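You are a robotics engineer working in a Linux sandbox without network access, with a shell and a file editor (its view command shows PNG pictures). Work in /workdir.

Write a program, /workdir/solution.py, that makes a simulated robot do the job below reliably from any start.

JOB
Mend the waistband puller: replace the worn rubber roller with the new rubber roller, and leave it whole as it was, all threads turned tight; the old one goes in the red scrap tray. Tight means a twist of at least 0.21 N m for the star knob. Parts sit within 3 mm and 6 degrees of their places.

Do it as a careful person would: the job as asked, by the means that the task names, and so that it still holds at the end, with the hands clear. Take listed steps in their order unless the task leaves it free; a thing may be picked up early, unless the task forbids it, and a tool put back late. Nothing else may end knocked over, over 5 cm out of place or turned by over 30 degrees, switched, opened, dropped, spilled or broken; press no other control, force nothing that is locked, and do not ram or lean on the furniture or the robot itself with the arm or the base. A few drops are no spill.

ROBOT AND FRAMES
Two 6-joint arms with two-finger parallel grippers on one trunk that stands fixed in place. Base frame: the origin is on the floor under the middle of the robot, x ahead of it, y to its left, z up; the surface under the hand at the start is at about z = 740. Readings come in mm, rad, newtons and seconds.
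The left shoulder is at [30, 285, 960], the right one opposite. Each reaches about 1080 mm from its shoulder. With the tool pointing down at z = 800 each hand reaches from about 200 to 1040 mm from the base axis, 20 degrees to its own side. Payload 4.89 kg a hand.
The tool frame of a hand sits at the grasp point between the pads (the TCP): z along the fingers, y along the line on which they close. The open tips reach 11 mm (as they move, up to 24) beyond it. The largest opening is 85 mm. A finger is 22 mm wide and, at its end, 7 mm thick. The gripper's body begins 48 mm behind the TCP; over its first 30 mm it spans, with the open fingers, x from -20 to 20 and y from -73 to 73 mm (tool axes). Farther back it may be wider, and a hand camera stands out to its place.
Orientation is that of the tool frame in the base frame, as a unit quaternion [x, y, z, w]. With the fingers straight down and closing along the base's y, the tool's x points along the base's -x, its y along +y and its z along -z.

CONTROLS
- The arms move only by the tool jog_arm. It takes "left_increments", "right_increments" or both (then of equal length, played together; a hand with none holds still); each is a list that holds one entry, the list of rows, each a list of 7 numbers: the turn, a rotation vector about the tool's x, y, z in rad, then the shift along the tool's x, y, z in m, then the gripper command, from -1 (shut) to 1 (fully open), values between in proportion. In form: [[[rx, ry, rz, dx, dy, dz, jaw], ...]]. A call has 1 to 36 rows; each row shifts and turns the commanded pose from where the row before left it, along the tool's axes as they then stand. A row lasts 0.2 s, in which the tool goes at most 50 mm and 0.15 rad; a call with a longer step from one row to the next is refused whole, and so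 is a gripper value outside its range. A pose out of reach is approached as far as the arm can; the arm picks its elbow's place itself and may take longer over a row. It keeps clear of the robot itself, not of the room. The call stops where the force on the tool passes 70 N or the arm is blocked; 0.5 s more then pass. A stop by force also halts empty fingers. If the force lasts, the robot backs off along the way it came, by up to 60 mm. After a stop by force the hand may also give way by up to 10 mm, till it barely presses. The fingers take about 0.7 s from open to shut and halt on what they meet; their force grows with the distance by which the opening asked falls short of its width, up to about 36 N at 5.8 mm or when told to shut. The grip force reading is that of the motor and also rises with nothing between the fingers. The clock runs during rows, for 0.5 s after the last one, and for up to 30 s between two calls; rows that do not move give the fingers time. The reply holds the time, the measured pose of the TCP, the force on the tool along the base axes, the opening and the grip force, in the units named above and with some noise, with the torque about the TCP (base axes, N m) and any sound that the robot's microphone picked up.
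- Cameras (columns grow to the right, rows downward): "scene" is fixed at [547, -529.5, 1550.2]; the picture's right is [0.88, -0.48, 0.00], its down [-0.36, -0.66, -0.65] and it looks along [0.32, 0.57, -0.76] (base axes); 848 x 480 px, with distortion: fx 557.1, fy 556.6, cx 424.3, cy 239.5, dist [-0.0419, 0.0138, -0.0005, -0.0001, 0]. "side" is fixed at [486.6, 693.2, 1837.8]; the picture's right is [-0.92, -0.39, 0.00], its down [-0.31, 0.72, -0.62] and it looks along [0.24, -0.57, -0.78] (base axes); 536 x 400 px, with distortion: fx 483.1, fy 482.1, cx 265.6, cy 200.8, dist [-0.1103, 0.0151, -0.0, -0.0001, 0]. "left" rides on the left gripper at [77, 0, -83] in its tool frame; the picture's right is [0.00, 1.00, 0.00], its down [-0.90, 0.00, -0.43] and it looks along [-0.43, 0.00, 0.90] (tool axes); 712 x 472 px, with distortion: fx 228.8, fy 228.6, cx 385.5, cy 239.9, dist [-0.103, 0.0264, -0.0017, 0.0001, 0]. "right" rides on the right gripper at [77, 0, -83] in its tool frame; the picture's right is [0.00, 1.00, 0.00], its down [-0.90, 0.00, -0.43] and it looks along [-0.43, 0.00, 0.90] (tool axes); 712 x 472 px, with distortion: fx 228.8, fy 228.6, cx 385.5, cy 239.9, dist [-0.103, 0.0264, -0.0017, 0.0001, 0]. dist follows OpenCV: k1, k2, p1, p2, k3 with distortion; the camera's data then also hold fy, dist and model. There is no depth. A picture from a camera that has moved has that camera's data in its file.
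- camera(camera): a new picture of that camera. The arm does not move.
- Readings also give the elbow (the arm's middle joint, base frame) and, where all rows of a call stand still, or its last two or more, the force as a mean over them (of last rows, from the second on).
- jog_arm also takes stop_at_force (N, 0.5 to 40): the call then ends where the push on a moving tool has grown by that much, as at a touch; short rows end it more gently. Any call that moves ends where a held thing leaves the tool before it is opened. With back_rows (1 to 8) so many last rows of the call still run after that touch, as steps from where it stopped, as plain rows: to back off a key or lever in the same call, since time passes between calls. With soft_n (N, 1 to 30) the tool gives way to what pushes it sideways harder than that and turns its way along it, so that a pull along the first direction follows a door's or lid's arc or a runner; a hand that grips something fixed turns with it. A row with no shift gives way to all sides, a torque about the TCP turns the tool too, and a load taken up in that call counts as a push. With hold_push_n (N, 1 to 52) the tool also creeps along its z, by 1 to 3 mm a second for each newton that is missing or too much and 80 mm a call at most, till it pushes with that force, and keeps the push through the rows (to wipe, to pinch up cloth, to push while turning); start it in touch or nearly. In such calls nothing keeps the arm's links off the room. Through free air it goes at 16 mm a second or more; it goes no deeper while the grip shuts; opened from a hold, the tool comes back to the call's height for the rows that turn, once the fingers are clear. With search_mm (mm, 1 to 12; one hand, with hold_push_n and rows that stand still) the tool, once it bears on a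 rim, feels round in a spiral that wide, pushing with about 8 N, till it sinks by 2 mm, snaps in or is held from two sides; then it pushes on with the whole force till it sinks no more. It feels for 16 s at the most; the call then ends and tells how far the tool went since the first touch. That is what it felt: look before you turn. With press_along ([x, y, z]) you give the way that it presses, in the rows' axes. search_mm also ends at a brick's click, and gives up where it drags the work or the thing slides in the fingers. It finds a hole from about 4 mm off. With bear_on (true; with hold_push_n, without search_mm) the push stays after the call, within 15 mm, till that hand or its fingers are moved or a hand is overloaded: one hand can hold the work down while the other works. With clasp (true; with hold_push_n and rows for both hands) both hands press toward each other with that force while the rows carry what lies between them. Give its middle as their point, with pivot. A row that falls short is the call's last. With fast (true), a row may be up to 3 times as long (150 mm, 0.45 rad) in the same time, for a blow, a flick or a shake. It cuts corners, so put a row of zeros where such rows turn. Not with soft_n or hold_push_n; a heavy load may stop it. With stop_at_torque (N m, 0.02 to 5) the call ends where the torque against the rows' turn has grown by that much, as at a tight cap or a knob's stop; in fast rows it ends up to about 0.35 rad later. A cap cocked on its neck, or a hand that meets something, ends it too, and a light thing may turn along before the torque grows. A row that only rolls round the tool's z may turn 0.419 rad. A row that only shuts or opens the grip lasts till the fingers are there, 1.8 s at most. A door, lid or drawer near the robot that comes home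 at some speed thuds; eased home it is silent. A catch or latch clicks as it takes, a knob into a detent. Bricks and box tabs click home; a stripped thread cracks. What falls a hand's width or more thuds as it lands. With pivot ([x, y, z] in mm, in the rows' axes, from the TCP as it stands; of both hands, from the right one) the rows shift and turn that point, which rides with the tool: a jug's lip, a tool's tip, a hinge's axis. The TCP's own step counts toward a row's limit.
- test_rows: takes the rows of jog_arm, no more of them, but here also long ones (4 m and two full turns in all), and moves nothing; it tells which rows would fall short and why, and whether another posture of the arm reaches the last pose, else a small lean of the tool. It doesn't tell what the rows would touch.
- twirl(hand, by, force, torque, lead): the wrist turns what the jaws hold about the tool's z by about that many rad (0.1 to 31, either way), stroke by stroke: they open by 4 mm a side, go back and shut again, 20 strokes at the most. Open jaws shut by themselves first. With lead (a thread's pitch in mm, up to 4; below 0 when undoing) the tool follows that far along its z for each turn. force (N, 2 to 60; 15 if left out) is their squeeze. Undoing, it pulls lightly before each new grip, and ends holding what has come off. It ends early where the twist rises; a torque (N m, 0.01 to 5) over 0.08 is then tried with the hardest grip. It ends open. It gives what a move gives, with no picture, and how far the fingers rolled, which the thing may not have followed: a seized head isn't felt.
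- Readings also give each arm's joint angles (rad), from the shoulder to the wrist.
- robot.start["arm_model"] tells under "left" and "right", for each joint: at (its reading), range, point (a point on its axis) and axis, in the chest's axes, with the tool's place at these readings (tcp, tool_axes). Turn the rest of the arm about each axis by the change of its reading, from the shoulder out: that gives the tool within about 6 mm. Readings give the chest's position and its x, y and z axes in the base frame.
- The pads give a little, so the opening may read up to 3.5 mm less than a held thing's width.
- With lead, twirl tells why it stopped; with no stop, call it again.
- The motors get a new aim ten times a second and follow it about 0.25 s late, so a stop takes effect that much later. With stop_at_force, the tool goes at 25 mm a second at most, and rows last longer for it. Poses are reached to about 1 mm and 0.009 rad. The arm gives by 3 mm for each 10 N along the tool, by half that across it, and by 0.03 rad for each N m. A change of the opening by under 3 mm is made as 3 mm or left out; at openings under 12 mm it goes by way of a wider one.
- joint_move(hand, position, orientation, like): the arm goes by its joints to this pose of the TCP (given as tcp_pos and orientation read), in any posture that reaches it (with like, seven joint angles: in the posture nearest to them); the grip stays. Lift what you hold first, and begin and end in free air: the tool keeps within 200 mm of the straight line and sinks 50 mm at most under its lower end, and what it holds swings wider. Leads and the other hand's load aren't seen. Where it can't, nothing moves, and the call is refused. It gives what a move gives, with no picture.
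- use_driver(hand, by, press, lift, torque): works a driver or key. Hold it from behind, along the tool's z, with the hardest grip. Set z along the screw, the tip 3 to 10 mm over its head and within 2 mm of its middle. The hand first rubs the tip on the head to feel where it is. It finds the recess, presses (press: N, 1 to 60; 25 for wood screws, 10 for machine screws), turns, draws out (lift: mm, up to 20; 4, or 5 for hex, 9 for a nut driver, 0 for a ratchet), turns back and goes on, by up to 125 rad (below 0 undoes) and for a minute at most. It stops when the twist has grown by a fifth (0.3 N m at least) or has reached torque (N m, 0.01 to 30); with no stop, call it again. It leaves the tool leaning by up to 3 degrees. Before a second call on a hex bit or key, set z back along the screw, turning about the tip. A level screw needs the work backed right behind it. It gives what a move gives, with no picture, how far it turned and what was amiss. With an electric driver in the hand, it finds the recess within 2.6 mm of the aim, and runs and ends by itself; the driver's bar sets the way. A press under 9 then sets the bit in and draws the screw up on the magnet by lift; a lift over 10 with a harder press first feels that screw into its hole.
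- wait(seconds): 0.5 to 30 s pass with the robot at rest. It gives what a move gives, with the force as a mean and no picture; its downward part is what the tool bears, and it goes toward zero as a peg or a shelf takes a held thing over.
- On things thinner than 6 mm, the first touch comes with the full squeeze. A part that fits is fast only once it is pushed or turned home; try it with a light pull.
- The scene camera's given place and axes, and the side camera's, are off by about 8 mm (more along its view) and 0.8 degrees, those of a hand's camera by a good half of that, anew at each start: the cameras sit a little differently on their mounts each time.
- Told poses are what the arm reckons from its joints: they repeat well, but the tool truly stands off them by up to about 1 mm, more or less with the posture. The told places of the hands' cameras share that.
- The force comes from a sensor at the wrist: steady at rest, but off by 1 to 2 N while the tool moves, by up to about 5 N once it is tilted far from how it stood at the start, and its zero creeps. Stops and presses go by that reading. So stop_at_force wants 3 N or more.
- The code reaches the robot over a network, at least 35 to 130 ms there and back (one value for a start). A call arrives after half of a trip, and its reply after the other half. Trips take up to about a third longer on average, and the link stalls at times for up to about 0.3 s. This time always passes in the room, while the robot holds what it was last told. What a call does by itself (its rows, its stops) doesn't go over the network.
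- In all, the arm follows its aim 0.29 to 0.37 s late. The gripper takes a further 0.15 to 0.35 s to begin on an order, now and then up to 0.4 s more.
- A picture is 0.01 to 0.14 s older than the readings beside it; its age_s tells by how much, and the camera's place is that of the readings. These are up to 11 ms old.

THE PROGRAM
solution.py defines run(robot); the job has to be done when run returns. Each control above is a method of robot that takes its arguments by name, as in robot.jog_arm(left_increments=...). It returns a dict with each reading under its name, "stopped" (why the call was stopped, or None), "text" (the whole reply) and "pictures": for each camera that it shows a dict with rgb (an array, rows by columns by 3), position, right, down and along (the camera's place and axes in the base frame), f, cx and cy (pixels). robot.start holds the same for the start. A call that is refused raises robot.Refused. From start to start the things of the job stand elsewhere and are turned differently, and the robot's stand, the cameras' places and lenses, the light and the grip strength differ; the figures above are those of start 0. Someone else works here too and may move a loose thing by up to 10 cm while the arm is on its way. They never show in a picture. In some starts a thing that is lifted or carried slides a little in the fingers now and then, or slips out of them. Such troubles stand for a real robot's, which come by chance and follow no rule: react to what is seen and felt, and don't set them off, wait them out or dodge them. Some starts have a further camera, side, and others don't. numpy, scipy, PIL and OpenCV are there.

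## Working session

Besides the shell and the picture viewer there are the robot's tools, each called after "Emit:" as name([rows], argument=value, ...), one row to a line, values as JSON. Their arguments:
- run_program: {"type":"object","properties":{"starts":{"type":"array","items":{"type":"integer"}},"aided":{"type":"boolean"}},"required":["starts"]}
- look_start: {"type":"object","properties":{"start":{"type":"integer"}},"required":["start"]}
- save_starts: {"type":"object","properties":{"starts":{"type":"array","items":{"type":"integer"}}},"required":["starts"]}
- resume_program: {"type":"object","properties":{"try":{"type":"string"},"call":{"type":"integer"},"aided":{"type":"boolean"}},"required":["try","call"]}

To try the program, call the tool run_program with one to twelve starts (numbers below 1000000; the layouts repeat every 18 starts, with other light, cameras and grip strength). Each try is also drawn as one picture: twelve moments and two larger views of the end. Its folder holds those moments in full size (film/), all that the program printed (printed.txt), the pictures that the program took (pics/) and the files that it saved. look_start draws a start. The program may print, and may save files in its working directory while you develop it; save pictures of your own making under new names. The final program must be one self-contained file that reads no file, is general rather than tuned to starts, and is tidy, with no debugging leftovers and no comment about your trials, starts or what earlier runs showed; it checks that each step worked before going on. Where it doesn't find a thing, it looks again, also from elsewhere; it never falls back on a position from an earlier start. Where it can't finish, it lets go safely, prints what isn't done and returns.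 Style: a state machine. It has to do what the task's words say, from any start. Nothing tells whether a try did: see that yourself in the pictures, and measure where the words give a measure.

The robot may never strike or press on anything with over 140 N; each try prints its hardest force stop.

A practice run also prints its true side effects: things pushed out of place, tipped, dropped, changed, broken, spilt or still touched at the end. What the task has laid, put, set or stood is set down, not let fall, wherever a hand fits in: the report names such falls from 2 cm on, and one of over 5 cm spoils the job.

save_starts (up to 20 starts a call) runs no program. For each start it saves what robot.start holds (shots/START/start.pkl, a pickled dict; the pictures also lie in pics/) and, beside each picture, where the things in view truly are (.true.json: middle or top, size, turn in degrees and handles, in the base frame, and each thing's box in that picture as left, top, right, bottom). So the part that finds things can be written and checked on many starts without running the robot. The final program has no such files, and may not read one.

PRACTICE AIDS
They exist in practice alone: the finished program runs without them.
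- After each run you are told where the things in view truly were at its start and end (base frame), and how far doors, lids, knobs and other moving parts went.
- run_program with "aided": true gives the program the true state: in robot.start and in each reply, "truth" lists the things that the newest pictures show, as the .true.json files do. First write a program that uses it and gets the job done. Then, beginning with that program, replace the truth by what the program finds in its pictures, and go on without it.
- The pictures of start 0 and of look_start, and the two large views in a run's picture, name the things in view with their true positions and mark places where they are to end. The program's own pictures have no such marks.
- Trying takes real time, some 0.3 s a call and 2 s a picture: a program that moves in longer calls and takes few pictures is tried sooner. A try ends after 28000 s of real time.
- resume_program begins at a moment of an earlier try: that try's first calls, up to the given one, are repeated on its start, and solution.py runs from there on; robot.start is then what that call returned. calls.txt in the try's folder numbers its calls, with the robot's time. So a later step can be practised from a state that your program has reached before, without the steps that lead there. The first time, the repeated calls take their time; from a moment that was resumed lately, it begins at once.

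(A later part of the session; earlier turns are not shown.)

```bash
cd /workdir && cat src/30_vision.py
```

```text
# ------------------------------------------------------------------------------------------ vision

def ramp(values, none, full):
    return np.clip((values - none) / (full - none), 0, 1)


def sample(image, pixels):
    pixels = pixels.astype(np.float32)
    return cv2.remap(image, pixels[..., 0], pixels[..., 1], cv2.INTER_LINEAR, borderMode=cv2.BORDER_REPLICATE)


def shrunk(mask, pixels):
    return cv2.erode(mask.astype(np.uint8), np.ones((3, 3), np.uint8), iterations=pixels) > 0


def grown(mask, pixels):
    return ~shrunk(~mask, pixels)


def white_point(rgb):
    """The colour of the palest things in a picture."""
    smooth = cv2.GaussianBlur(rgb.astype(np.float32), (0, 0), 1)
    palest = smooth.min(axis=2)
    return np.median(smooth[palest >= np.percentile(palest, 99)], axis=0)


def camera_of(picture):
    return Place(np.array(picture["position"], float), np.array([picture[k] for k in ("right", "down", "along")]).T)


def nudged(place, change):
    return place.then(Place(change[:3], turn(change[3:])))


class View:
    """A hand camera's picture, rid of its distortion and colour cast, and where it was taken."""

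    def __init__(self, picture, arm):
        self.arm, self.told = arm, camera_of(picture)
        self.tool = self.told.then(arm.tool_from_camera)
        self.focus = np.array([picture["f"], picture.get("fy", picture["f"])])
        self.middle = np.array([picture["cx"], picture["cy"]])
        lens = np.array([[self.focus[0], 0, self.middle[0]], [0, self.focus[1], self.middle[1]], [0, 0, 1]])
        rgb = cv2.undistort(picture["rgb"], lens, np.array(picture.get("dist", np.zeros(5)), float))
        self.rgb = cv2.GaussianBlur((rgb / arm.white).astype(np.float32), (0, 0), 0.7)
        self.opening = arm.opening

        red, green, blue = np.moveaxis(self.rgb, 2, 0) + 0.02
        bright = self.rgb.max(axis=2)
        warmth, redness, yellowness = 1 - blue / red, 1 - green / red, (green - blue) / np.maximum(red - blue, 0.05)
        teal = ramp(red / green, 0.88, 0.76) * ramp(green, 0.08, 0.14) * ramp(abs(blue / green - 1.03), 0.3, 0.2)
        self.colours = {
            "teal": teal,
            "wood": ramp(warmth, 0.06, 0.12) * ramp(redness, 0.31, 0.25) * ramp(bright, 0.25, 0.4),
            "orange": ramp(redness, 0.23, 0.31) * ramp(yellowness, 0.2, 0.3) * ramp(red, 0.25, 0.4),
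            "red": ramp(redness, 0.26, 0.4) * ramp(yellowness, 0.3, 0.2) * ramp(red, 0.12, 0.22),
            "white": ramp(abs(warmth), 0.16, 0.09) * ramp(bright, 0.45, 0.6),
            "black": ramp(bright, 0.52, 0.36) * ramp(red - blue, 0.14, 0.08) * (1 - teal)}

    @property
    def camera(self):
        return nudged(self.told, self.arm.mount)

    def project(self, points, camera=None):
        camera = camera or self.camera
        local = (points - camera.pos) @ camera.axes
        return self.middle + self.focus * local[:, :2] / np.maximum(local[:, 2:], 5.0)

    def on_level(self, pixels, z):
        """Where the rays of these pixels come down to that height."""
        camera = self.camera
        rays = np.c_[(pixels - self.middle) / self.focus, np.ones(len(pixels))] @ camera.axes.T
        return camera.pos + rays * (z - camera.pos[2]) / np.minimum(rays[:, 2:], -0.05)

    def hull(self, body, camera):
        """The corners of a convex body that make its outline, in their order round it."""
        ahead = np.flatnonzero((body - camera.pos) @ camera.axes[:, 2] > 5)
        if len(ahead) < 3:
            return np.array([0])
        return ahead[cv2.convexHull(self.project(body[ahead], camera).astype(np.float32), returnPoints=False)[:, 0]]

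    def mask(self, bodies):
        """The pixels that these convex bodies cover."""
        canvas, camera = np.zeros(self.rgb.shape[:2], np.uint8), self.camera
        for body in bodies:
            corners = self.project(body[self.hull(body, camera)], camera)
            cv2.fillConvexPoly(canvas, np.round(8 * corners).astype(np.int32), 1, shift=3)
        return canvas > 0

    def free(self, bodies=(), margin=2):
        """The pixels that neither the fingers nor these bodies cover."""
        fingers = [self.tool.points(piece) for piece in finger_pieces(self.opening)]
        free = ~grown(self.mask([*fingers, *bodies]), margin)
        free[:2] = free[-2:] = free[:, :2] = free[:, -2:] = False
        return free

    def rims(self, kind, place):
        """The rims of a thing's holes on the face that is turned to the camera, in its own frame."""
        z = np.copysign(kind.height / 2, place.local(self.camera).pos[2])
        return [np.c_[ring(radius, 24) + (x, 0), np.full(24, z)] for x, radius in kind.holes]

    def outline(self, kind, place):
        """Points on the visible edges of a thing (in its own frame), and their outward normals in the picture."""
        camera, edges, hulls = self.camera, [], []
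        for body in kind.pieces + self.rims(kind, place):
            order = self.hull(place.points(body), camera)
            corners = body[np.r_[order, order[0]]]
            pixels = self.project(place.points(corners), camera)
            steps = np.diff(pixels, axis=0)
            lengths = np.linalg.norm(steps, axis=1) + 1e-9
            normals = steps[:, ::-1] * (1, -1) / lengths[:, None]
            ends = np.r_[0, np.cumsum(np.minimum(lengths, 2 * np.linalg.norm(np.diff(corners, axis=0), axis=1) + 1e-9))]
            marks = np.linspace(0, ends[-1], int(np.clip(ends[-1] / 1.5, 4, 400)), endpoint=False)
            points = np.column_stack([np.interp(marks, ends, axis) for axis in corners.T])
            edges.append((points, normals[np.searchsorted(ends, marks, "right") - 1]))
            hulls.append((normals, np.sum(normals * pixels[:-1], axis=1)))
        count = len(kind.pieces)
        points, normals = map(np.vstack, zip(*edges[:count]))
        pixels = self.project(place.points(points), camera)
        outside = np.all([(pixels @ sides.T - offsets).max(axis=1) > -0.2 for sides, offsets in hulls[:count]], axis=0)
        return (np.vstack([points[outside]] + [rim for rim, _ in edges[count:]]),
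                np.vstack([normals[outside]] + [-inward for _, inward in edges[count:]]))

    def edges(self, kind, place, free, reach):
        """Pairs each point of a thing's outline with the edge of its colour that lies within reach of it."""
        points, normals = self.outline(kind, place)
        pixels = self.project(place.points(points))
        steps = np.arange(-reach - 2, reach + 2.1, 0.5)
        lines = pixels[:, None] + normals[:, None] * steps[:, None]
        rgb, colour = sample(self.rgb, lines), sample(self.colours[kind.colour], lines)
        seen = sample(free.astype(np.float32), lines) > 0.99
        slope = np.linalg.norm(rgb[:, 2:] - rgb[:, :-2], axis=2)
        before, here, after = slope[:, 2:-4], slope[:, 3:-3], slope[:, 4:-2]
        merit = (np.sqrt(here) * (here >= np.maximum(before, after)) * (here > 0.015) * seen[:, 4:-4]
                 * colour[:, :-8] * (1 - 0.6 * colour[:, 8:]) * np.exp(-0.5 * (steps[4:-4] / reach) ** 2))
        top = np.arange(len(points)), merit.argmax(axis=1)
        peak = 0.25 * (before - after)[top] / np.minimum((before + after - 2 * here)[top], -1e-6)
        good = (merit[top] > 0.04) & seen[:, len(steps) // 2]
        targets = pixels + normals * (steps[4:-4][top[1]] + peak)[:, None]
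        return points[good], normals[good], targets[good]

    def match(self, kind, place, free):
        """How well a thing at this place explains the picture: 1 if its colour fills its outline and ends there."""
        shape = self.mask([place.points(piece) for piece in kind.pieces])
        holes = grown(self.mask([place.points(rim) for rim in self.rims(kind, place)]), 1)
        inside, around = shrunk(shape, 1) & ~holes & free, grown(shape, 5) & ~grown(shape, 2) & free
        if min(inside.sum(), around.sum()) < 20:
            return 0.0
        colour = self.colours[kind.colour]
        return float(colour[inside].mean() - colour[around].mean())

    def shows(self, kind, place, free):
        """What share of a thing's outline lies on free pixels, and what share of that lies on edges."""
        pixels = self.project(place.points(self.outline(kind, place)[0]))
        seen = sample(free.astype(np.float32), pixels[:, None]).sum()
        points, _, targets = self.edges(kind, place, free, 2)
        close = np.linalg.norm(self.project(place.points(points)) - targets, axis=1) < 1.3
        return seen / len(pixels), close.sum() / max(seen, 1)


def fit(scene, guess, spread, reaches):
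    """Adjusts the unknowns until the outlines lie on the edges in the pictures.

    scene(unknowns) lists (view, camera, kind, place, free pixels); spread tells how sure the guess is.
    Each outline may stand off its edges by a fraction of a pixel all round, as blur makes it do.
    """
    guess, spread = np.array(guess, float), np.array(spread, float)
    unknowns, count = guess, len(guess)
    for reach in reaches:
        pairs = []
        for view, camera, kind, place, free in scene(unknowns):
            pairs.append(view.edges(kind, view.camera.then(camera.local(place)), free, reach))

        def misses(scaled):
            found = [0.6 * scaled]
            for (view, camera, _, place, _), (points, normals, targets), blur in zip(
                    scene(guess + spread * scaled[:count]), pairs, 0.4 * scaled[count:]):
                miss = np.sum((view.project(place.points(points), camera) - targets) * normals, axis=1) + blur
                found.append(0.25 * reach * np.arcsinh(miss / (0.2 * reach)) / (1 + abs(miss) / reach) ** 0.3)
            return np.concatenate(found)

        scaled = least_squares(misses, np.r_[(unknowns - guess) / spread, np.zeros(len(pairs))], max_nfev=8).x
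        unknowns = guess + spread * scaled[:count]
    return unknowns


def refine(view, kind, place, free):
    """Fits a thing that rests near this place: it may have shifted and turned, but keeps its height and lean."""
    def moved(unknowns):
        return Place(place.pos + (*unknowns[:2], 0), about_z(unknowns[2]) @ place.axes)

    camera = view.camera
    wide = int(np.clip(0.2 * kind.width * view.focus[0] / np.linalg.norm(place.pos - camera.pos), 6, 16))
    place = moved(fit(lambda u: [(view, camera, kind, moved(u), free)], np.zeros(3), (30, 30, 0.5), (wide, wide, 5, 3, 2)))
    seen, sharp = view.shows(kind, place, free)
    return view.match(kind, place, free) * min(seen / 0.55, 1.0) * min(0.4 + 0.75 * sharp, 1.0), place


def best(findings):
    return max(findings, key=lambda finding: finding[0], default=(0.0, None))


def blobs(view, colour, free, z):
    """Each patch of a colour, as the points on the level z that its pixels show."""
    patches = grown(shrunk((view.colours[colour] > 0.5) & free, 1), 2)
    count, labels, stats, _ = cv2.connectedComponentsWithStats(patches.astype(np.uint8))
    largest = [k for k in 1 + np.argsort(-stats[1:, cv2.CC_STAT_AREA])[:12] if stats[k, cv2.CC_STAT_AREA] > 50]
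    return [view.on_level(np.argwhere(labels == k)[:, ::-1], z) for k in largest]


def phases(kind):
    """Turns about z that together try out how a thing's teeth or lobes may stand."""
    return [about_z(kind.period * k / 3) for k in range(3 if 0 < kind.period < np.pi else 1)]


def ways_to_rest(kind, yaw):
    """The height of a thing's middle over its support, and its axes, in the ways that it may lie."""
    if kind.length > kind.width:
        return [(kind.height / 2, about_z(yaw + change)) for change in (0, np.pi / 2, np.pi / 4, -np.pi / 4)]
    upright = [(kind.height / 2, axes) for axes in phases(kind)]
    lying = [(kind.width / 2, about_z(k * np.pi / 6) @ about_y(np.pi / 2)) for k in range(6)]
    return upright + (lying if kind.height > kind.width / 2 else [])


def find(view, kind, support, free):
    """Looks for a thing that rests on the level support. Returns how well it matches, and its place."""
    guesses = []
    for points in blobs(view, kind.colour, free, support + kind.height / 2):
        middle, (across, along), angle = cv2.minAreaRect(points[:, :2].astype(np.float32))
        if not 0.5 * kind.length < max(across, along) < 2 * kind.length + 3 * kind.height or not in_range(middle):
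            continue
        pixel = view.project(points).mean(axis=0, keepdims=True)
        for height, axes in ways_to_rest(kind, np.radians(angle) + (across < along) * np.pi / 2):
            place = Place(view.on_level(pixel, support + height)[0], axes)
            guesses.append((view.match(kind, place, free) - 0.1 * (place.lean > 1), place))
    guesses.sort(key=lambda guess: -guess[0])
    found = [refine(view, kind, place, free) for _, place in guesses[:5]]
    return best((match - 0.05 * (place.lean > 1), place) for match, place in found)


def find_card(view, table, free):
    """Looks for the card from the front: its foot is the near edge of a large white patch."""
    guesses = []
    for points in blobs(view, "white", free, table)[:3]:
        for yaw in np.linspace(-0.7, 0.7, 15):
            depth, side, _ = (points @ about_z(yaw)).T
            foot = np.percentile(depth, 1)
            left, right = np.percentile(side[depth < foot + 60], (98, 2))
            for middle in (left - CARD.width / 2, (left + right) / 2, right + CARD.width / 2):
                place = Place.level(about_z(yaw) @ (foot, middle, table + CARD.height / 2), yaw)
                guesses.append((view.match(CARD, place, free) if in_range(place.pos) else 0.0, place))
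    guesses.sort(key=lambda guess: -guess[0])
    return best(refine(view, CARD, place, free) for _, place in guesses[:5])


def in_range(point):
    return 300 < point[0] < 1300 and abs(point[1]) < 900


def calibrate(views, puller):
    """Works out how a hand's camera sits, and the puller's place, from views of it from several sides.

    Returns None if the views do not agree, else the puller's place and those of its knobs.
    """
    def layout(unknowns):
        frame = Place.level(puller.pos + (*unknowns[:2], 0), puller.yaw + unknowns[2])
        knobs = [(KNOB, frame.then(Place.level((x, 0, KNOB_TOP - KNOB.height / 2), yaw)))
                 for x, yaw in zip((-STUD_AT, STUD_AT), unknowns[3:5])]
        return frame, [(PLATE, frame.then(Place.level((0, 0, PLATE_TOP - PLATE.height / 2), 0))), *knobs]

    def misses(unknowns):
        points = layout(unknowns)[1][0][1].points(ends)
        return np.r_[unknowns / spread, np.ravel([view.project(points, nudged(view.told, unknowns[5:])) - pixels
                                                  for view, pixels in sightings])]

    def scene(unknowns):
        return [(view, nudged(view.told, unknowns[5:]), kind, place, free[kind])
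                for view, free in zip(views, frees) for kind, place in layout(unknowns)[1]]

    arm, sightings = views[0].arm, []
    ends, spread = box((-STUD_AT, STUD_AT), (0,), (0,)), np.array([15, 15, 0.1, 0.5, 0.5, 5, 5, 5, 0.01, 0.01, 0.01])
    for view in views:
        match, plate = find(view, PLATE, puller.pos[2] + POST_TOP, view.free())
        if match > 0.6 and apart(plate.pos, puller.pos) < 45:
            plate = Place.level(plate.pos, puller.yaw + wrap(plate.yaw - puller.yaw, np.pi))
            sightings.append((view, view.project(plate.points(ends))))
    if len(sightings) < 4:
        return None
    found = least_squares(misses, np.zeros(11), x_scale=spread, loss="soft_l1", f_scale=2).x
    for reaches in ((8, 6, 5), (4, 3), (2, 2)):
        arm.mount = found[5:]
        knobs = [place.points(piece) for _, place in layout(found)[1][1:] for piece in KNOB.pieces]
        frees = [{PLATE: view.free(knobs), KNOB: view.free()} for view in views]
        found = fit(scene, found, spread, reaches)
    arm.mount = found[5:]
    frame, (plate, *knobs) = layout(found)
    agreeing = sum(view.match(*plate, free[PLATE]) > 0.85 for view, free in zip(views, frees))
    return (frame, [place for _, place in knobs]) if agreeing >= max(4, len(views) - 1) else None


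# How far a held part may be from where it is expected: along the tool's x, y and z, its swing and its spin.
SETTLED = (3, 0.5, 0.3, 0.003, 0.3)
SLID = (5, 0.5, 4, 0.1, 0.3)


def measure_hold(view, kind, hold, spread):
    """Fits a held part, given and returned in the tool frame. The pads leave it free to shift and swing between them."""
    def slid(unknowns):
        return Place(hold.pos + unknowns[:3], about_y(unknowns[3]) @ hold.axes @ about_z(unknowns[4]))

    camera, free = view.camera, view.free(margin=3)
    hold = slid(fit(lambda u: [(view, camera, kind, view.tool.then(slid(u)), free)], np.zeros(5), spread, (12, 8, 5, 3, 2)))
    return view.match(kind, view.tool.then(hold), free), hold
```

```bash
cd /workdir && cat src/40_arm.py src/50_bench.py
```

```text
# -------------------------------------------------------------------------------------------- arms

class Arm:
    """One arm. It keeps track of the commanded pose, so that moves can be given in the base frame."""
    ROW_TIME = 0.2
    GIVE = np.array([0.15, 0.15, 0.3])  # mm for each N, along the tool's axes

    def __init__(self, robot, side):
        self.robot, self.side, self.sign = robot, side, 1 if side == "left" else -1
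        self.reply = robot.start
        model = robot.start["arm_model"][side]
        points, across = np.array(model["point"]), np.array(model["axis"][1])
        self.shoulder = points[0] + robot.start["chest position"]
        self.span = sum(np.linalg.norm(np.cross(points[b] - points[a], across)) for a, b in ((1, 3), (3, 4)))
        self.offset = (points[6] - points[0]) @ across
        self.wrist = abs((points[6] - points[5]) @ model["axis"][5])
        self.tool = (model["tcp"] - points[5]) @ model["tool_axes"][2]
        self.roll_limit = model["range"][6][1]
        self.home = Pose(np.array([500.0, 400.0 * self.sign, 1030.0]))
        self.aim, self.force_zero = self.place, self.read("force")
        self.jaw = self.jaw_now()
        self.tool_from_camera = camera_of(robot.start["pictures"][side]).local(self.place)
        self.mount = np.zeros(6)  # how its camera truly sits: a shift and a turn in the camera's axes
        self.white = None         # what white looks like to its camera

    def read(self, name):
        return np.array(self.reply[f"{self.side}_{name}"], float)

    @property
    def place(self):
        return Place(self.read("tcp_pos"), Rotation.from_quat(self.read("orientation")).as_matrix())

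    @property
    def height(self):
        return self.read("tcp_pos")[2]

    @property
    def opening(self):
        return float(self.read("opening"))

    def jaw_now(self):
        """The gripper command that keeps the fingers as they are."""
        return -1.0 if self.read("grip_force") > 5 else min(self.opening / 42.5 - 1, 1.0)

    @property
    def pose(self):
        """The commanded pose."""
        axes, yaw = self.aim.axes, self.aim.yaw
        return self.unwound(Pose(self.aim.pos, yaw, np.arctan2(axes[:, 2] @ about_z(yaw)[:, 0], -axes[2, 2])))

    def posture(self, pose):
        """The arm's heading, the length that it has to spare, and the wrist's roll at this pose."""
        back, _, fingers = pose.place.axes.T
        wrist = pose.pos - self.tool * fingers - self.shoulder
        swing = heading(wrist) - np.arcsin(self.offset / max(np.hypot(*wrist[:2]), abs(self.offset)))
        across = about_z(swing)[:, 1]
        link = np.cross(fingers, across)
        link /= np.linalg.norm(link)
        spare = self.span - np.linalg.norm(np.cross(wrist - self.wrist * link, across))
        return swing, spare, np.arctan2(np.cross(link, back) @ fingers, -link @ back)

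    def unwound(self, pose):
        """The same pose, with the yaw counted as the wrist gets there."""
        swing = self.posture(pose)[0]
        return replace(pose, yaw=swing + wrap(pose.yaw - swing))

    def spare(self, pose):
        """By how much the pose is within reach; below 0 if it is not."""
        _, spare, roll = self.posture(pose)
        on_its_side = self.sign * pose.pos[1] > -230
        return spare if on_its_side and abs(roll) < self.roll_limit - 0.12 else -1.0

    def look(self):
        picture = self.robot.camera(camera=self.side)["pictures"][self.side]
        if self.white is None:
            self.white = white_point(picture["rgb"])
        return View(picture, self)

    def play(self, places, still=2, **options):
        """Steps through the places, a row each. Returns why the robot stopped, if it did."""
        rows = []
        for place in places:
            step = self.aim.local(place)
            rows.append([*Rotation.from_matrix(step.axes).as_rotvec(), *(step.pos / 1000), self.jaw])
            self.aim = place
        rows += [[0, 0, 0, 0, 0, 0, self.jaw]] * still
        for first in range(0, len(rows), 36):
            chunk = np.array(rows[first:first + 36], float).tolist()
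            self.reply = self.robot.jog_arm(**{f"{self.side}_increments": [chunk]}, **options)
            if self.reply["stopped"]:
                self.take_aim()
                break
        return self.reply["stopped"]

    def take_aim(self):
        """Works out the commanded pose after a call in which the robot has changed it."""
        place, push = self.place, self.read("force") - self.force_zero
        give = self.GIVE * (push @ place.axes) if np.linalg.norm(push) > 3 else np.zeros(3)
        self.aim = Place(place.points(-give), place.axes)

    def go(self, pose, speed=160.0):
        """Moves straight through free air, easing in and out, and checks that the hand got there."""
        start, pose = self.pose, self.unwound(pose)
        angle = np.hypot(pose.yaw - start.yaw, pose.tilt - start.tilt)
        count = int(max(np.linalg.norm(pose.pos - start.pos) / (speed * self.ROW_TIME), angle / 0.13) * np.pi / 2) + 1
        shares = (1 - np.cos(np.pi * np.arange(1, count + 1) / count)) / 2
        path = [start.toward(pose, share).place for share in shares]
        for attempt in range(5):
            stopped = self.play(path)
            if stopped:
                raise Trouble(f"the {self.side} arm stopped on its way ({stopped})")
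            miss = self.aim.local(self.place)
            twist = Rotation.from_matrix(miss.axes).as_rotvec()
            if np.linalg.norm(miss.pos) < 1.3 and np.linalg.norm(twist) < 0.007:
                self.aim = self.aim.then(Place(0.3 * miss.pos, turn(0.3 * twist)))
                self.force_zero = self.read("force")
                return
            if attempt and (np.linalg.norm(miss.pos) > 20 or np.linalg.norm(twist) > 0.1):
                break
            if attempt:
                self.aim = self.place
            path = [pose.place]
        self.aim = self.place
        if np.linalg.norm(self.aim.pos - pose.pos) > 3:
            raise Trouble(f"the {self.side} arm falls short of its aim")

    def feel(self, height, force=5.0, speed=20.0):
        """Moves straight up or down until it is at that height or meets a force. Tells whether it met one."""
        start = self.aim
        rise = height - start.pos[2]
        count = int(abs(rise) / (speed * self.ROW_TIME)) + 1
        path = [Place(start.pos + UP * rise * (k + 1) / count, start.axes) for k in range(count)]
        stopped = self.play(path, stop_at_force=force)
        if stopped and "as was asked" not in stopped:
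            raise Trouble(f"the {self.side} arm stopped on its way ({stopped})")
        if stopped:
            self.aim = Place(np.r_[start.pos[:2], self.aim.pos[2]], start.axes)
        return bool(stopped)

    def set_opening(self, opening):
        """Opens the fingers that far; 0 shuts them with their whole force."""
        jaw = min(opening / 42.5 - 1, 1.0)
        if abs(jaw - self.jaw) > 0.01:
            self.jaw = jaw
            self.play([], still=3)

    def find_hole(self, push, width):
        """Presses a held part down on the top of its pin and feels round until it slides on."""
        self.play([], still=3, hold_push_n=push, search_mm=width, press_along=(-self.aim.axes[2]).tolist())
        self.take_aim()

    def twirl(self, **options):
        """Turns what is between the fingers. Returns by how much, and why it stopped."""
        self.reply = self.robot.twirl(hand=self.side, **options)
        self.aim = self.place
        self.jaw = self.jaw_now()
        return abs(float(self.reply.get("fingers rolled", 0))), self.reply["stopped"] or ""

    def try_twist(self, torque):
        """Slowly turns what is between the fingers the tightening way, up to that torque. Returns what it bore."""
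        before = self.read("ft_torque")[2]
        path = [self.aim.then(Place(np.zeros(3), about_z(0.01 * k))) for k in range(1, 31)]
        stopped = self.play(path, stop_at_torque=torque)
        return torque if stopped and "as was asked" in stopped else abs(self.read("ft_torque")[2] - before)


# ---------------------------------------------------------------------------- what is on the table

@dataclass(eq=False)
class Thing:
    name: str
    kind: Kind
    where: str = "lost"    # "seat", "loose", "tray", "hand" or "lost"
    place: Place = None    # where it was last known to be
    seat: Place = None     # its place in the puller
    pin_top: float = 0.0   # the height of the top of the pin that it goes onto
    gauge: Arm = None      # the arm that has felt out its seat
    fitted: bool = False   # it is back in its seat, and that is checked


class Bench:
    """What is known about the things on the table."""

    def __init__(self):
        self.table = TABLE_GUESS
        self.puller = self.card = None
        self.tray = Thing("scrap tray", TRAY)
        self.worn, self.new = Thing("worn roller", WORN), Thing("new roller", NEW)
        self.gear, self.plate = Thing("nylon gear", GEAR), Thing("bearing plate", PLATE)
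        self.knobs = [Thing("first star knob", KNOB), Thing("second star knob", KNOB)]
        self.things = [self.tray, self.worn, self.new, self.gear, self.plate, *self.knobs]
        self.overviews = []

    def set_puller(self, puller, knob_yaws=(0.0, 0.0)):
        """Takes the puller to stand there, with its old parts in it."""
        self.puller = puller
        seats = {self.worn: (SHAFT_AT, BASE_TOP, SHAFT_TOP), self.new: (SHAFT_AT, BASE_TOP, SHAFT_TOP),
                 self.gear: (SHAFT_AT, ROLLER_TOP, SHAFT_TOP), self.plate: (0, POST_TOP, STUD_TOP),
                 self.knobs[0]: (-STUD_AT, PLATE_TOP, STUD_TOP), self.knobs[1]: (STUD_AT, PLATE_TOP, STUD_TOP)}
        yaws = dict(zip(self.knobs, knob_yaws))
        for part, (along, foot, pin_top) in seats.items():
            part.seat = Place.level(puller.points((along, 0, foot + part.kind.height / 2)), yaws.get(part, puller.yaw))
            part.pin_top = puller.pos[2] + pin_top
            if part is not self.new:
                part.where, part.place = "seat", part.seat

    def orient_puller(self, views):
        """The rubber roller is at the end with the pale gear; the steel roller's gear is black."""
        def darkness(along):
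            gear = self.puller.points(prism(ring(22) + (along, 0), ROLLER_TOP + 2, POST_TOP - 2))
            return np.concatenate([view.colours["black"][view.mask([gear]) & view.free(self.solids([self.plate]))]
                                   for view in views]).mean()

        if darkness(SHAFT_AT) > darkness(-SHAFT_AT):
            self.set_puller(Place.level(self.puller.pos, self.puller.yaw + np.pi),
                            [knob.seat.yaw for knob in reversed(self.knobs)])

    def refit_card(self, views):
        def moved(unknowns):
            return Place.level((*unknowns[:2], self.table + CARD.height / 2), unknowns[2])

        frees = [view.free(self.solids(self.others()) + self.frame()) for view in views]
        self.card = moved(fit(lambda u: [(view, view.camera, CARD, moved(u), free) for view, free in zip(views, frees)],
                              (*self.card.pos[:2], self.card.yaw), (20, 20, 0.1), (16, 12, 8, 5, 3)))

    def others(self, *but):
        return [thing for thing in self.things if thing.where != "lost" and thing not in but]

    def frame(self):
        return [self.puller.points(piece) for piece in FRAME]

    @staticmethod
    def solids(things):
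        return [thing.place.points(np.vstack(thing.kind.pieces)) for thing in things]

    def free_pixels(self, view, thing, where):
        """The pixels of a view in which nothing else can hide the thing, or be taken for it."""
        if where == "seat":
            return view.free(self.solids(other for other in self.others(thing, self.tray)
                                         if other.where == "hand" or other.place.pos[2] > thing.seat.pos[2] + 5))
        card = [self.card.points(CARD.pieces[0])] if self.card else []
        return view.free(self.solids(self.others(thing, self.tray if where == "tray" else None)) + self.frame() + card)

    def in_tray(self, place):
        if self.tray.where == "lost":
            return False
        x, y, _ = np.abs(self.tray.place.local(place).pos)
        return x < TRAY.length / 2 - 12 and y < TRAY.width / 2 - 12

    def confirm(self, thing, view, where, place):
        """Checks that a thing is near that place, and notes where exactly."""
        free = self.free_pixels(view, thing, where)
        match, found = best(refine(view, thing.kind, Place(place.pos, place.axes @ phase), free)
                            for phase in phases(thing.kind))
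        if match < (0.5 if where == "seat" else 0.7) or apart(found.pos, place.pos) > (5 if where == "seat" else 40):
            return False
        thing.where, thing.place = where, found
        return True

    def spot(self, thing, views):
        """Searches views for a thing: on the table, in the tray and on its pin. Notes where it is."""
        match, place = best(find(view, thing.kind, self.table, self.free_pixels(view, thing, "loose")) for view in views)
        if match > 0.72:
            thing.where, thing.place = "loose", place
            return True
        if thing is self.tray:
            return False
        for view in views:
            match, place = find(view, thing.kind, self.table + TRAY_FLOOR, self.free_pixels(view, thing, "tray"))
            if match > 0.7 and self.in_tray(place):
                thing.where, thing.place = "tray", place
                return True
        return any(self.confirm(thing, view, "seat", thing.seat) for view in views)

    def notice(self, view, but):
        """Follows up loose things that are no longer where this view should show them."""
        for thing in self.others(but):
            if thing.where == "loose":
                free = self.free_pixels(view, thing, "loose")
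                if view.shows(thing.kind, thing.place, free)[0] > 0.8 and view.match(thing.kind, thing.place, free) < 0.35:
                    thing.where = "lost"
                    self.spot(thing, [view])

    def obstacles(self, but=None):
        """Everything but that thing, as columns."""
        puller, table = self.puller, self.table
        columns = [column(puller, 190, 70, table + BASE_TOP), column(puller, 228, 24, table + 8),
                   column(puller, 46, 46, table + POST_TOP, 23, (-SHAFT_AT, 0))]
        for sign in (-1, 1):
            columns += [column(puller, 16, 16, table + POST_TOP, 8, (sign * STUD_AT, 0)),
                        column(puller, 6, 6, table + STUD_TOP, 3, (sign * STUD_AT, 0)),
                        column(puller, 10, 10, table + SHAFT_TOP, 5, (sign * SHAFT_AT, 0))]
        for thing in self.others(but):
            kind, place = thing.kind, thing.place
            if thing is self.tray:
                for sign in (-1, 1):
                    columns += [column(place, kind.length, 6, table + kind.height, 0, (0, sign * (kind.width / 2 - 3))),
                                column(place, 6, kind.width, table + kind.height, 0, (sign * (kind.length / 2 - 3), 0))]
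            elif place.lean > 1:
                columns.append(column(place, kind.height, kind.width, place.pos[2] + kind.width / 2))
            elif thing.where != "hand":
                corner = kind.width / 2 if kind.length == kind.width else 8
                columns.append(column(place, kind.length, kind.width, place.pos[2] + kind.height / 2, corner))
        if self.card:
            for step in np.arange(0, 1, 0.05):
                front = CARD_RUN * step - 3
                columns.append(column(self.card, CARD_DEPTH - front, CARD.width + 8, table + CARD.height * (step + 0.05),
                                      0, ((CARD_DEPTH + front) / 2, 0)))
        return columns

    def is_bare(self, points):
        """Whether the first look round showed nothing but table at these points."""
        return any(sample(view.colours["wood"], view.project(points)[:, None]).mean() > 0.9 for view in self.overviews)


# ---------------------------------------------------------------------------------------- planning

TILTS = (0, 0.14, -0.14, 0.26, -0.26, 0.38, -0.38, 0.52, -0.52, 0.66, -0.66, 0.78, -0.78, -0.9)


@dataclass(frozen=True)
class Grip:
    arm: Arm
    yaw: float
    tilt: float
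    opening: float

    def pose(self, thing):
        """The pose in which the pads lie on the thing's middle, with the tips just clear of what it stands on."""
        kind = thing.kind
        room = kind.height / 2 - kind.tips_over - 11 * abs(np.sin(self.tilt))
        depth = max(room / np.cos(self.tilt), 2.0)
        pose = Pose(thing.place.pos + UP * (depth * np.cos(self.tilt) - room), self.yaw, self.tilt)
        return pose.shifted((depth - tip_reach(kind.width)) * pose.place.axes[:, 2])


def right_way_up(hold):
    """Of a held part's two faces, the one nearer the wrist counts as its top."""
    return hold if hold.axes[2, 2] < 0 else Place(hold.pos, hold.axes @ about_y(np.pi))


def holding(hold, pos, yaw):
    """The hand pose with that yaw which has the held part level, with its middle at pos."""
    pose = Pose(np.zeros(3), yaw, np.arctan2(-hold.axes[0, 2], -hold.axes[2, 2]))
    return pose.shifted(pos - pose.place.axes @ hold.pos)


class Planner:
    """Chooses the arm, the grip and the place for moving one part."""

    def __init__(self, bench, arms, part):
        self.bench, self.arms, self.part = bench, arms, part
        self.columns = bench.obstacles(part)
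        self.hands, self.spots = {}, {}

    def effort(self, arm, pose, opening):
        """How awkward it is to come down into that pose; infinite if there is no room or no reach."""
        spare = min(arm.spare(pose), arm.spare(pose.at_height(self.bench.table + TRAVEL_HEIGHT)))
        if spare < 4:
            return np.inf
        if opening not in self.hands:
            self.hands[opening] = np.vstack([hand_points(opening), hand_points(self.part.kind.width)])
        points = pose.place.points(self.hands[opening])
        room = clearance(points, self.columns)
        if room < 3 or points[:, 2].min() < self.bench.table + 0.5:
            return np.inf
        return (6 * abs(pose.tilt) + 1.5 * max(1 - room / 12, 0) + 0.6 * max(1 - spare / 25, 0)
                + 0.2 * abs(arm.posture(pose)[2]))

    def round_yaws(self):
        return self.bench.puller.yaw + np.arange(24) * np.pi / 12

    def grips(self, active):
        """The ways to take hold of the part, easiest first."""
        part, kind = self.part, self.part.kind
        yaws = part.place.yaw + np.array([0, np.pi]) if kind is PLATE or part.place.lean > 1 else self.round_yaws()
        tilts = TILTS[:1] if kind is KNOB and part.where == "seat" else TILTS if kind.height > 15 else TILTS[:7]
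        options = []
        for arm in self.arms:
            for yaw in yaws:
                for tilt in tilts:
                    for margin, penalty in ((18, 0.0), (9, 0.8)):
                        grip = Grip(arm, yaw, tilt, kind.width + margin)
                        effort = self.effort(arm, grip.pose(part), grip.opening)
                        options.append((effort + penalty + 0.3 * (arm is not active), grip))
        return sorted((option for option in options if option[0] < np.inf), key=lambda option: option[0])

    def parking(self):
        """Places on the bare table, clear of the rest and in reach of both arms, best first."""
        bench, kind = self.bench, self.part.kind
        rim = prism(oblong(kind.length, kind.width, kind.width / 2.01), 0, 0)
        rim = np.vstack([rim, box(np.linspace(-0.4, 0.4, 9) * kind.length, (-kind.width / 2, kind.width / 2), (0,))])
        places = []
        for x in range(560, 860, 20):
            for y in range(-220, 221, 20):
                if min(arm.spare(Pose(np.array([x, y, bench.table + TRAVEL_HEIGHT]))) for arm in self.arms) < 25:
                    continue
                for yaw in (bench.puller.yaw, bench.puller.yaw + np.pi / 2) if kind is PLATE else (0.0,):
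                    place = Place.level((x, y, bench.table), yaw)
                    room = clearance(place.points(rim), self.columns)
                    if room > 25 and not bench.in_tray(place) and bench.is_bare(place.points(1.2 * rim)):
                        twist = abs(wrap(yaw - self.part.place.yaw, np.pi)) if kind is PLATE else 0.0
                        places.append(((apart(place.pos, self.part.place.pos) + 8 * max(55 - room, 0) + 50 * twist) / 100,
                                       place.shifted(UP * kind.height / 2)))
        return sorted(places, key=lambda option: option[0])[:6]

    def targets(self, goal):
        """The places that would do for that goal, each with its drawback."""
        if goal == "seat":
            return [(0.0, self.part.seat.shifted(UP * THREAD_TURNS * THREAD_PITCH * (self.part.kind is KNOB)))]
        if goal == "tray":
            floor = self.bench.tray.place.shifted(UP * (TRAY_FLOOR + (self.part.kind.height - TRAY.height) / 2))
            return [(np.hypot(x, y) / 25, Place(floor.points((x, y, 0)), floor.axes))
                    for x in (-24, 0, 24) for y in (-10, 0, 10)]
        if goal not in self.spots:
            self.spots[goal] = self.parking()
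        return self.spots[goal]

    def put(self, arm, hold, opening, goal):
        """The easiest way to bring the held part to its goal: the effort, the part's place and the hand's yaw."""
        kind, level = self.part.kind, holding(hold, np.zeros(3), 0.0)
        options = [(np.inf, None, None)]
        if goal == "seat" and abs(level.tilt) > 0.3:
            return options[0]
        spin = level.place.then(hold).yaw
        penalty = goal == "seat" and 1.5 * (self.part.gauge not in (arm, None)) + 20 * max(abs(level.tilt) - 0.15, 0)
        for drawback, target in self.targets(goal):
            keyed = kind is PLATE or (goal == "seat" and kind.period)
            for yaw in target.yaw - spin + np.arange(0, 6.2, kind.period) if keyed else self.round_yaws()[::2]:
                effort = self.effort(arm, holding(hold, target.pos, yaw), opening)
                options.append((effort + drawback + penalty, target, yaw))
        return min(options, key=lambda option: option[0])

    def grip_for(self, goal, active):
        """The grip that makes the whole move easiest, and the effort."""
        chosen, least, known = None, np.inf, {}
        for effort, grip in self.grips(active):
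            if effort >= least:
                break
            hold = right_way_up(grip.pose(self.part).place.local(self.part.place))
            any_yaw = self.part.place.lean < 1 and not (self.part.kind is PLATE or goal == "seat" and self.part.kind.period)
            like = replace(grip, yaw=0.0) if any_yaw else grip
            if like not in known:
                known[like] = self.put(grip.arm, hold, grip.opening, goal)[0]
            if effort + known[like] < least:
                chosen, least = grip, effort + known[like]
        return chosen, least
```

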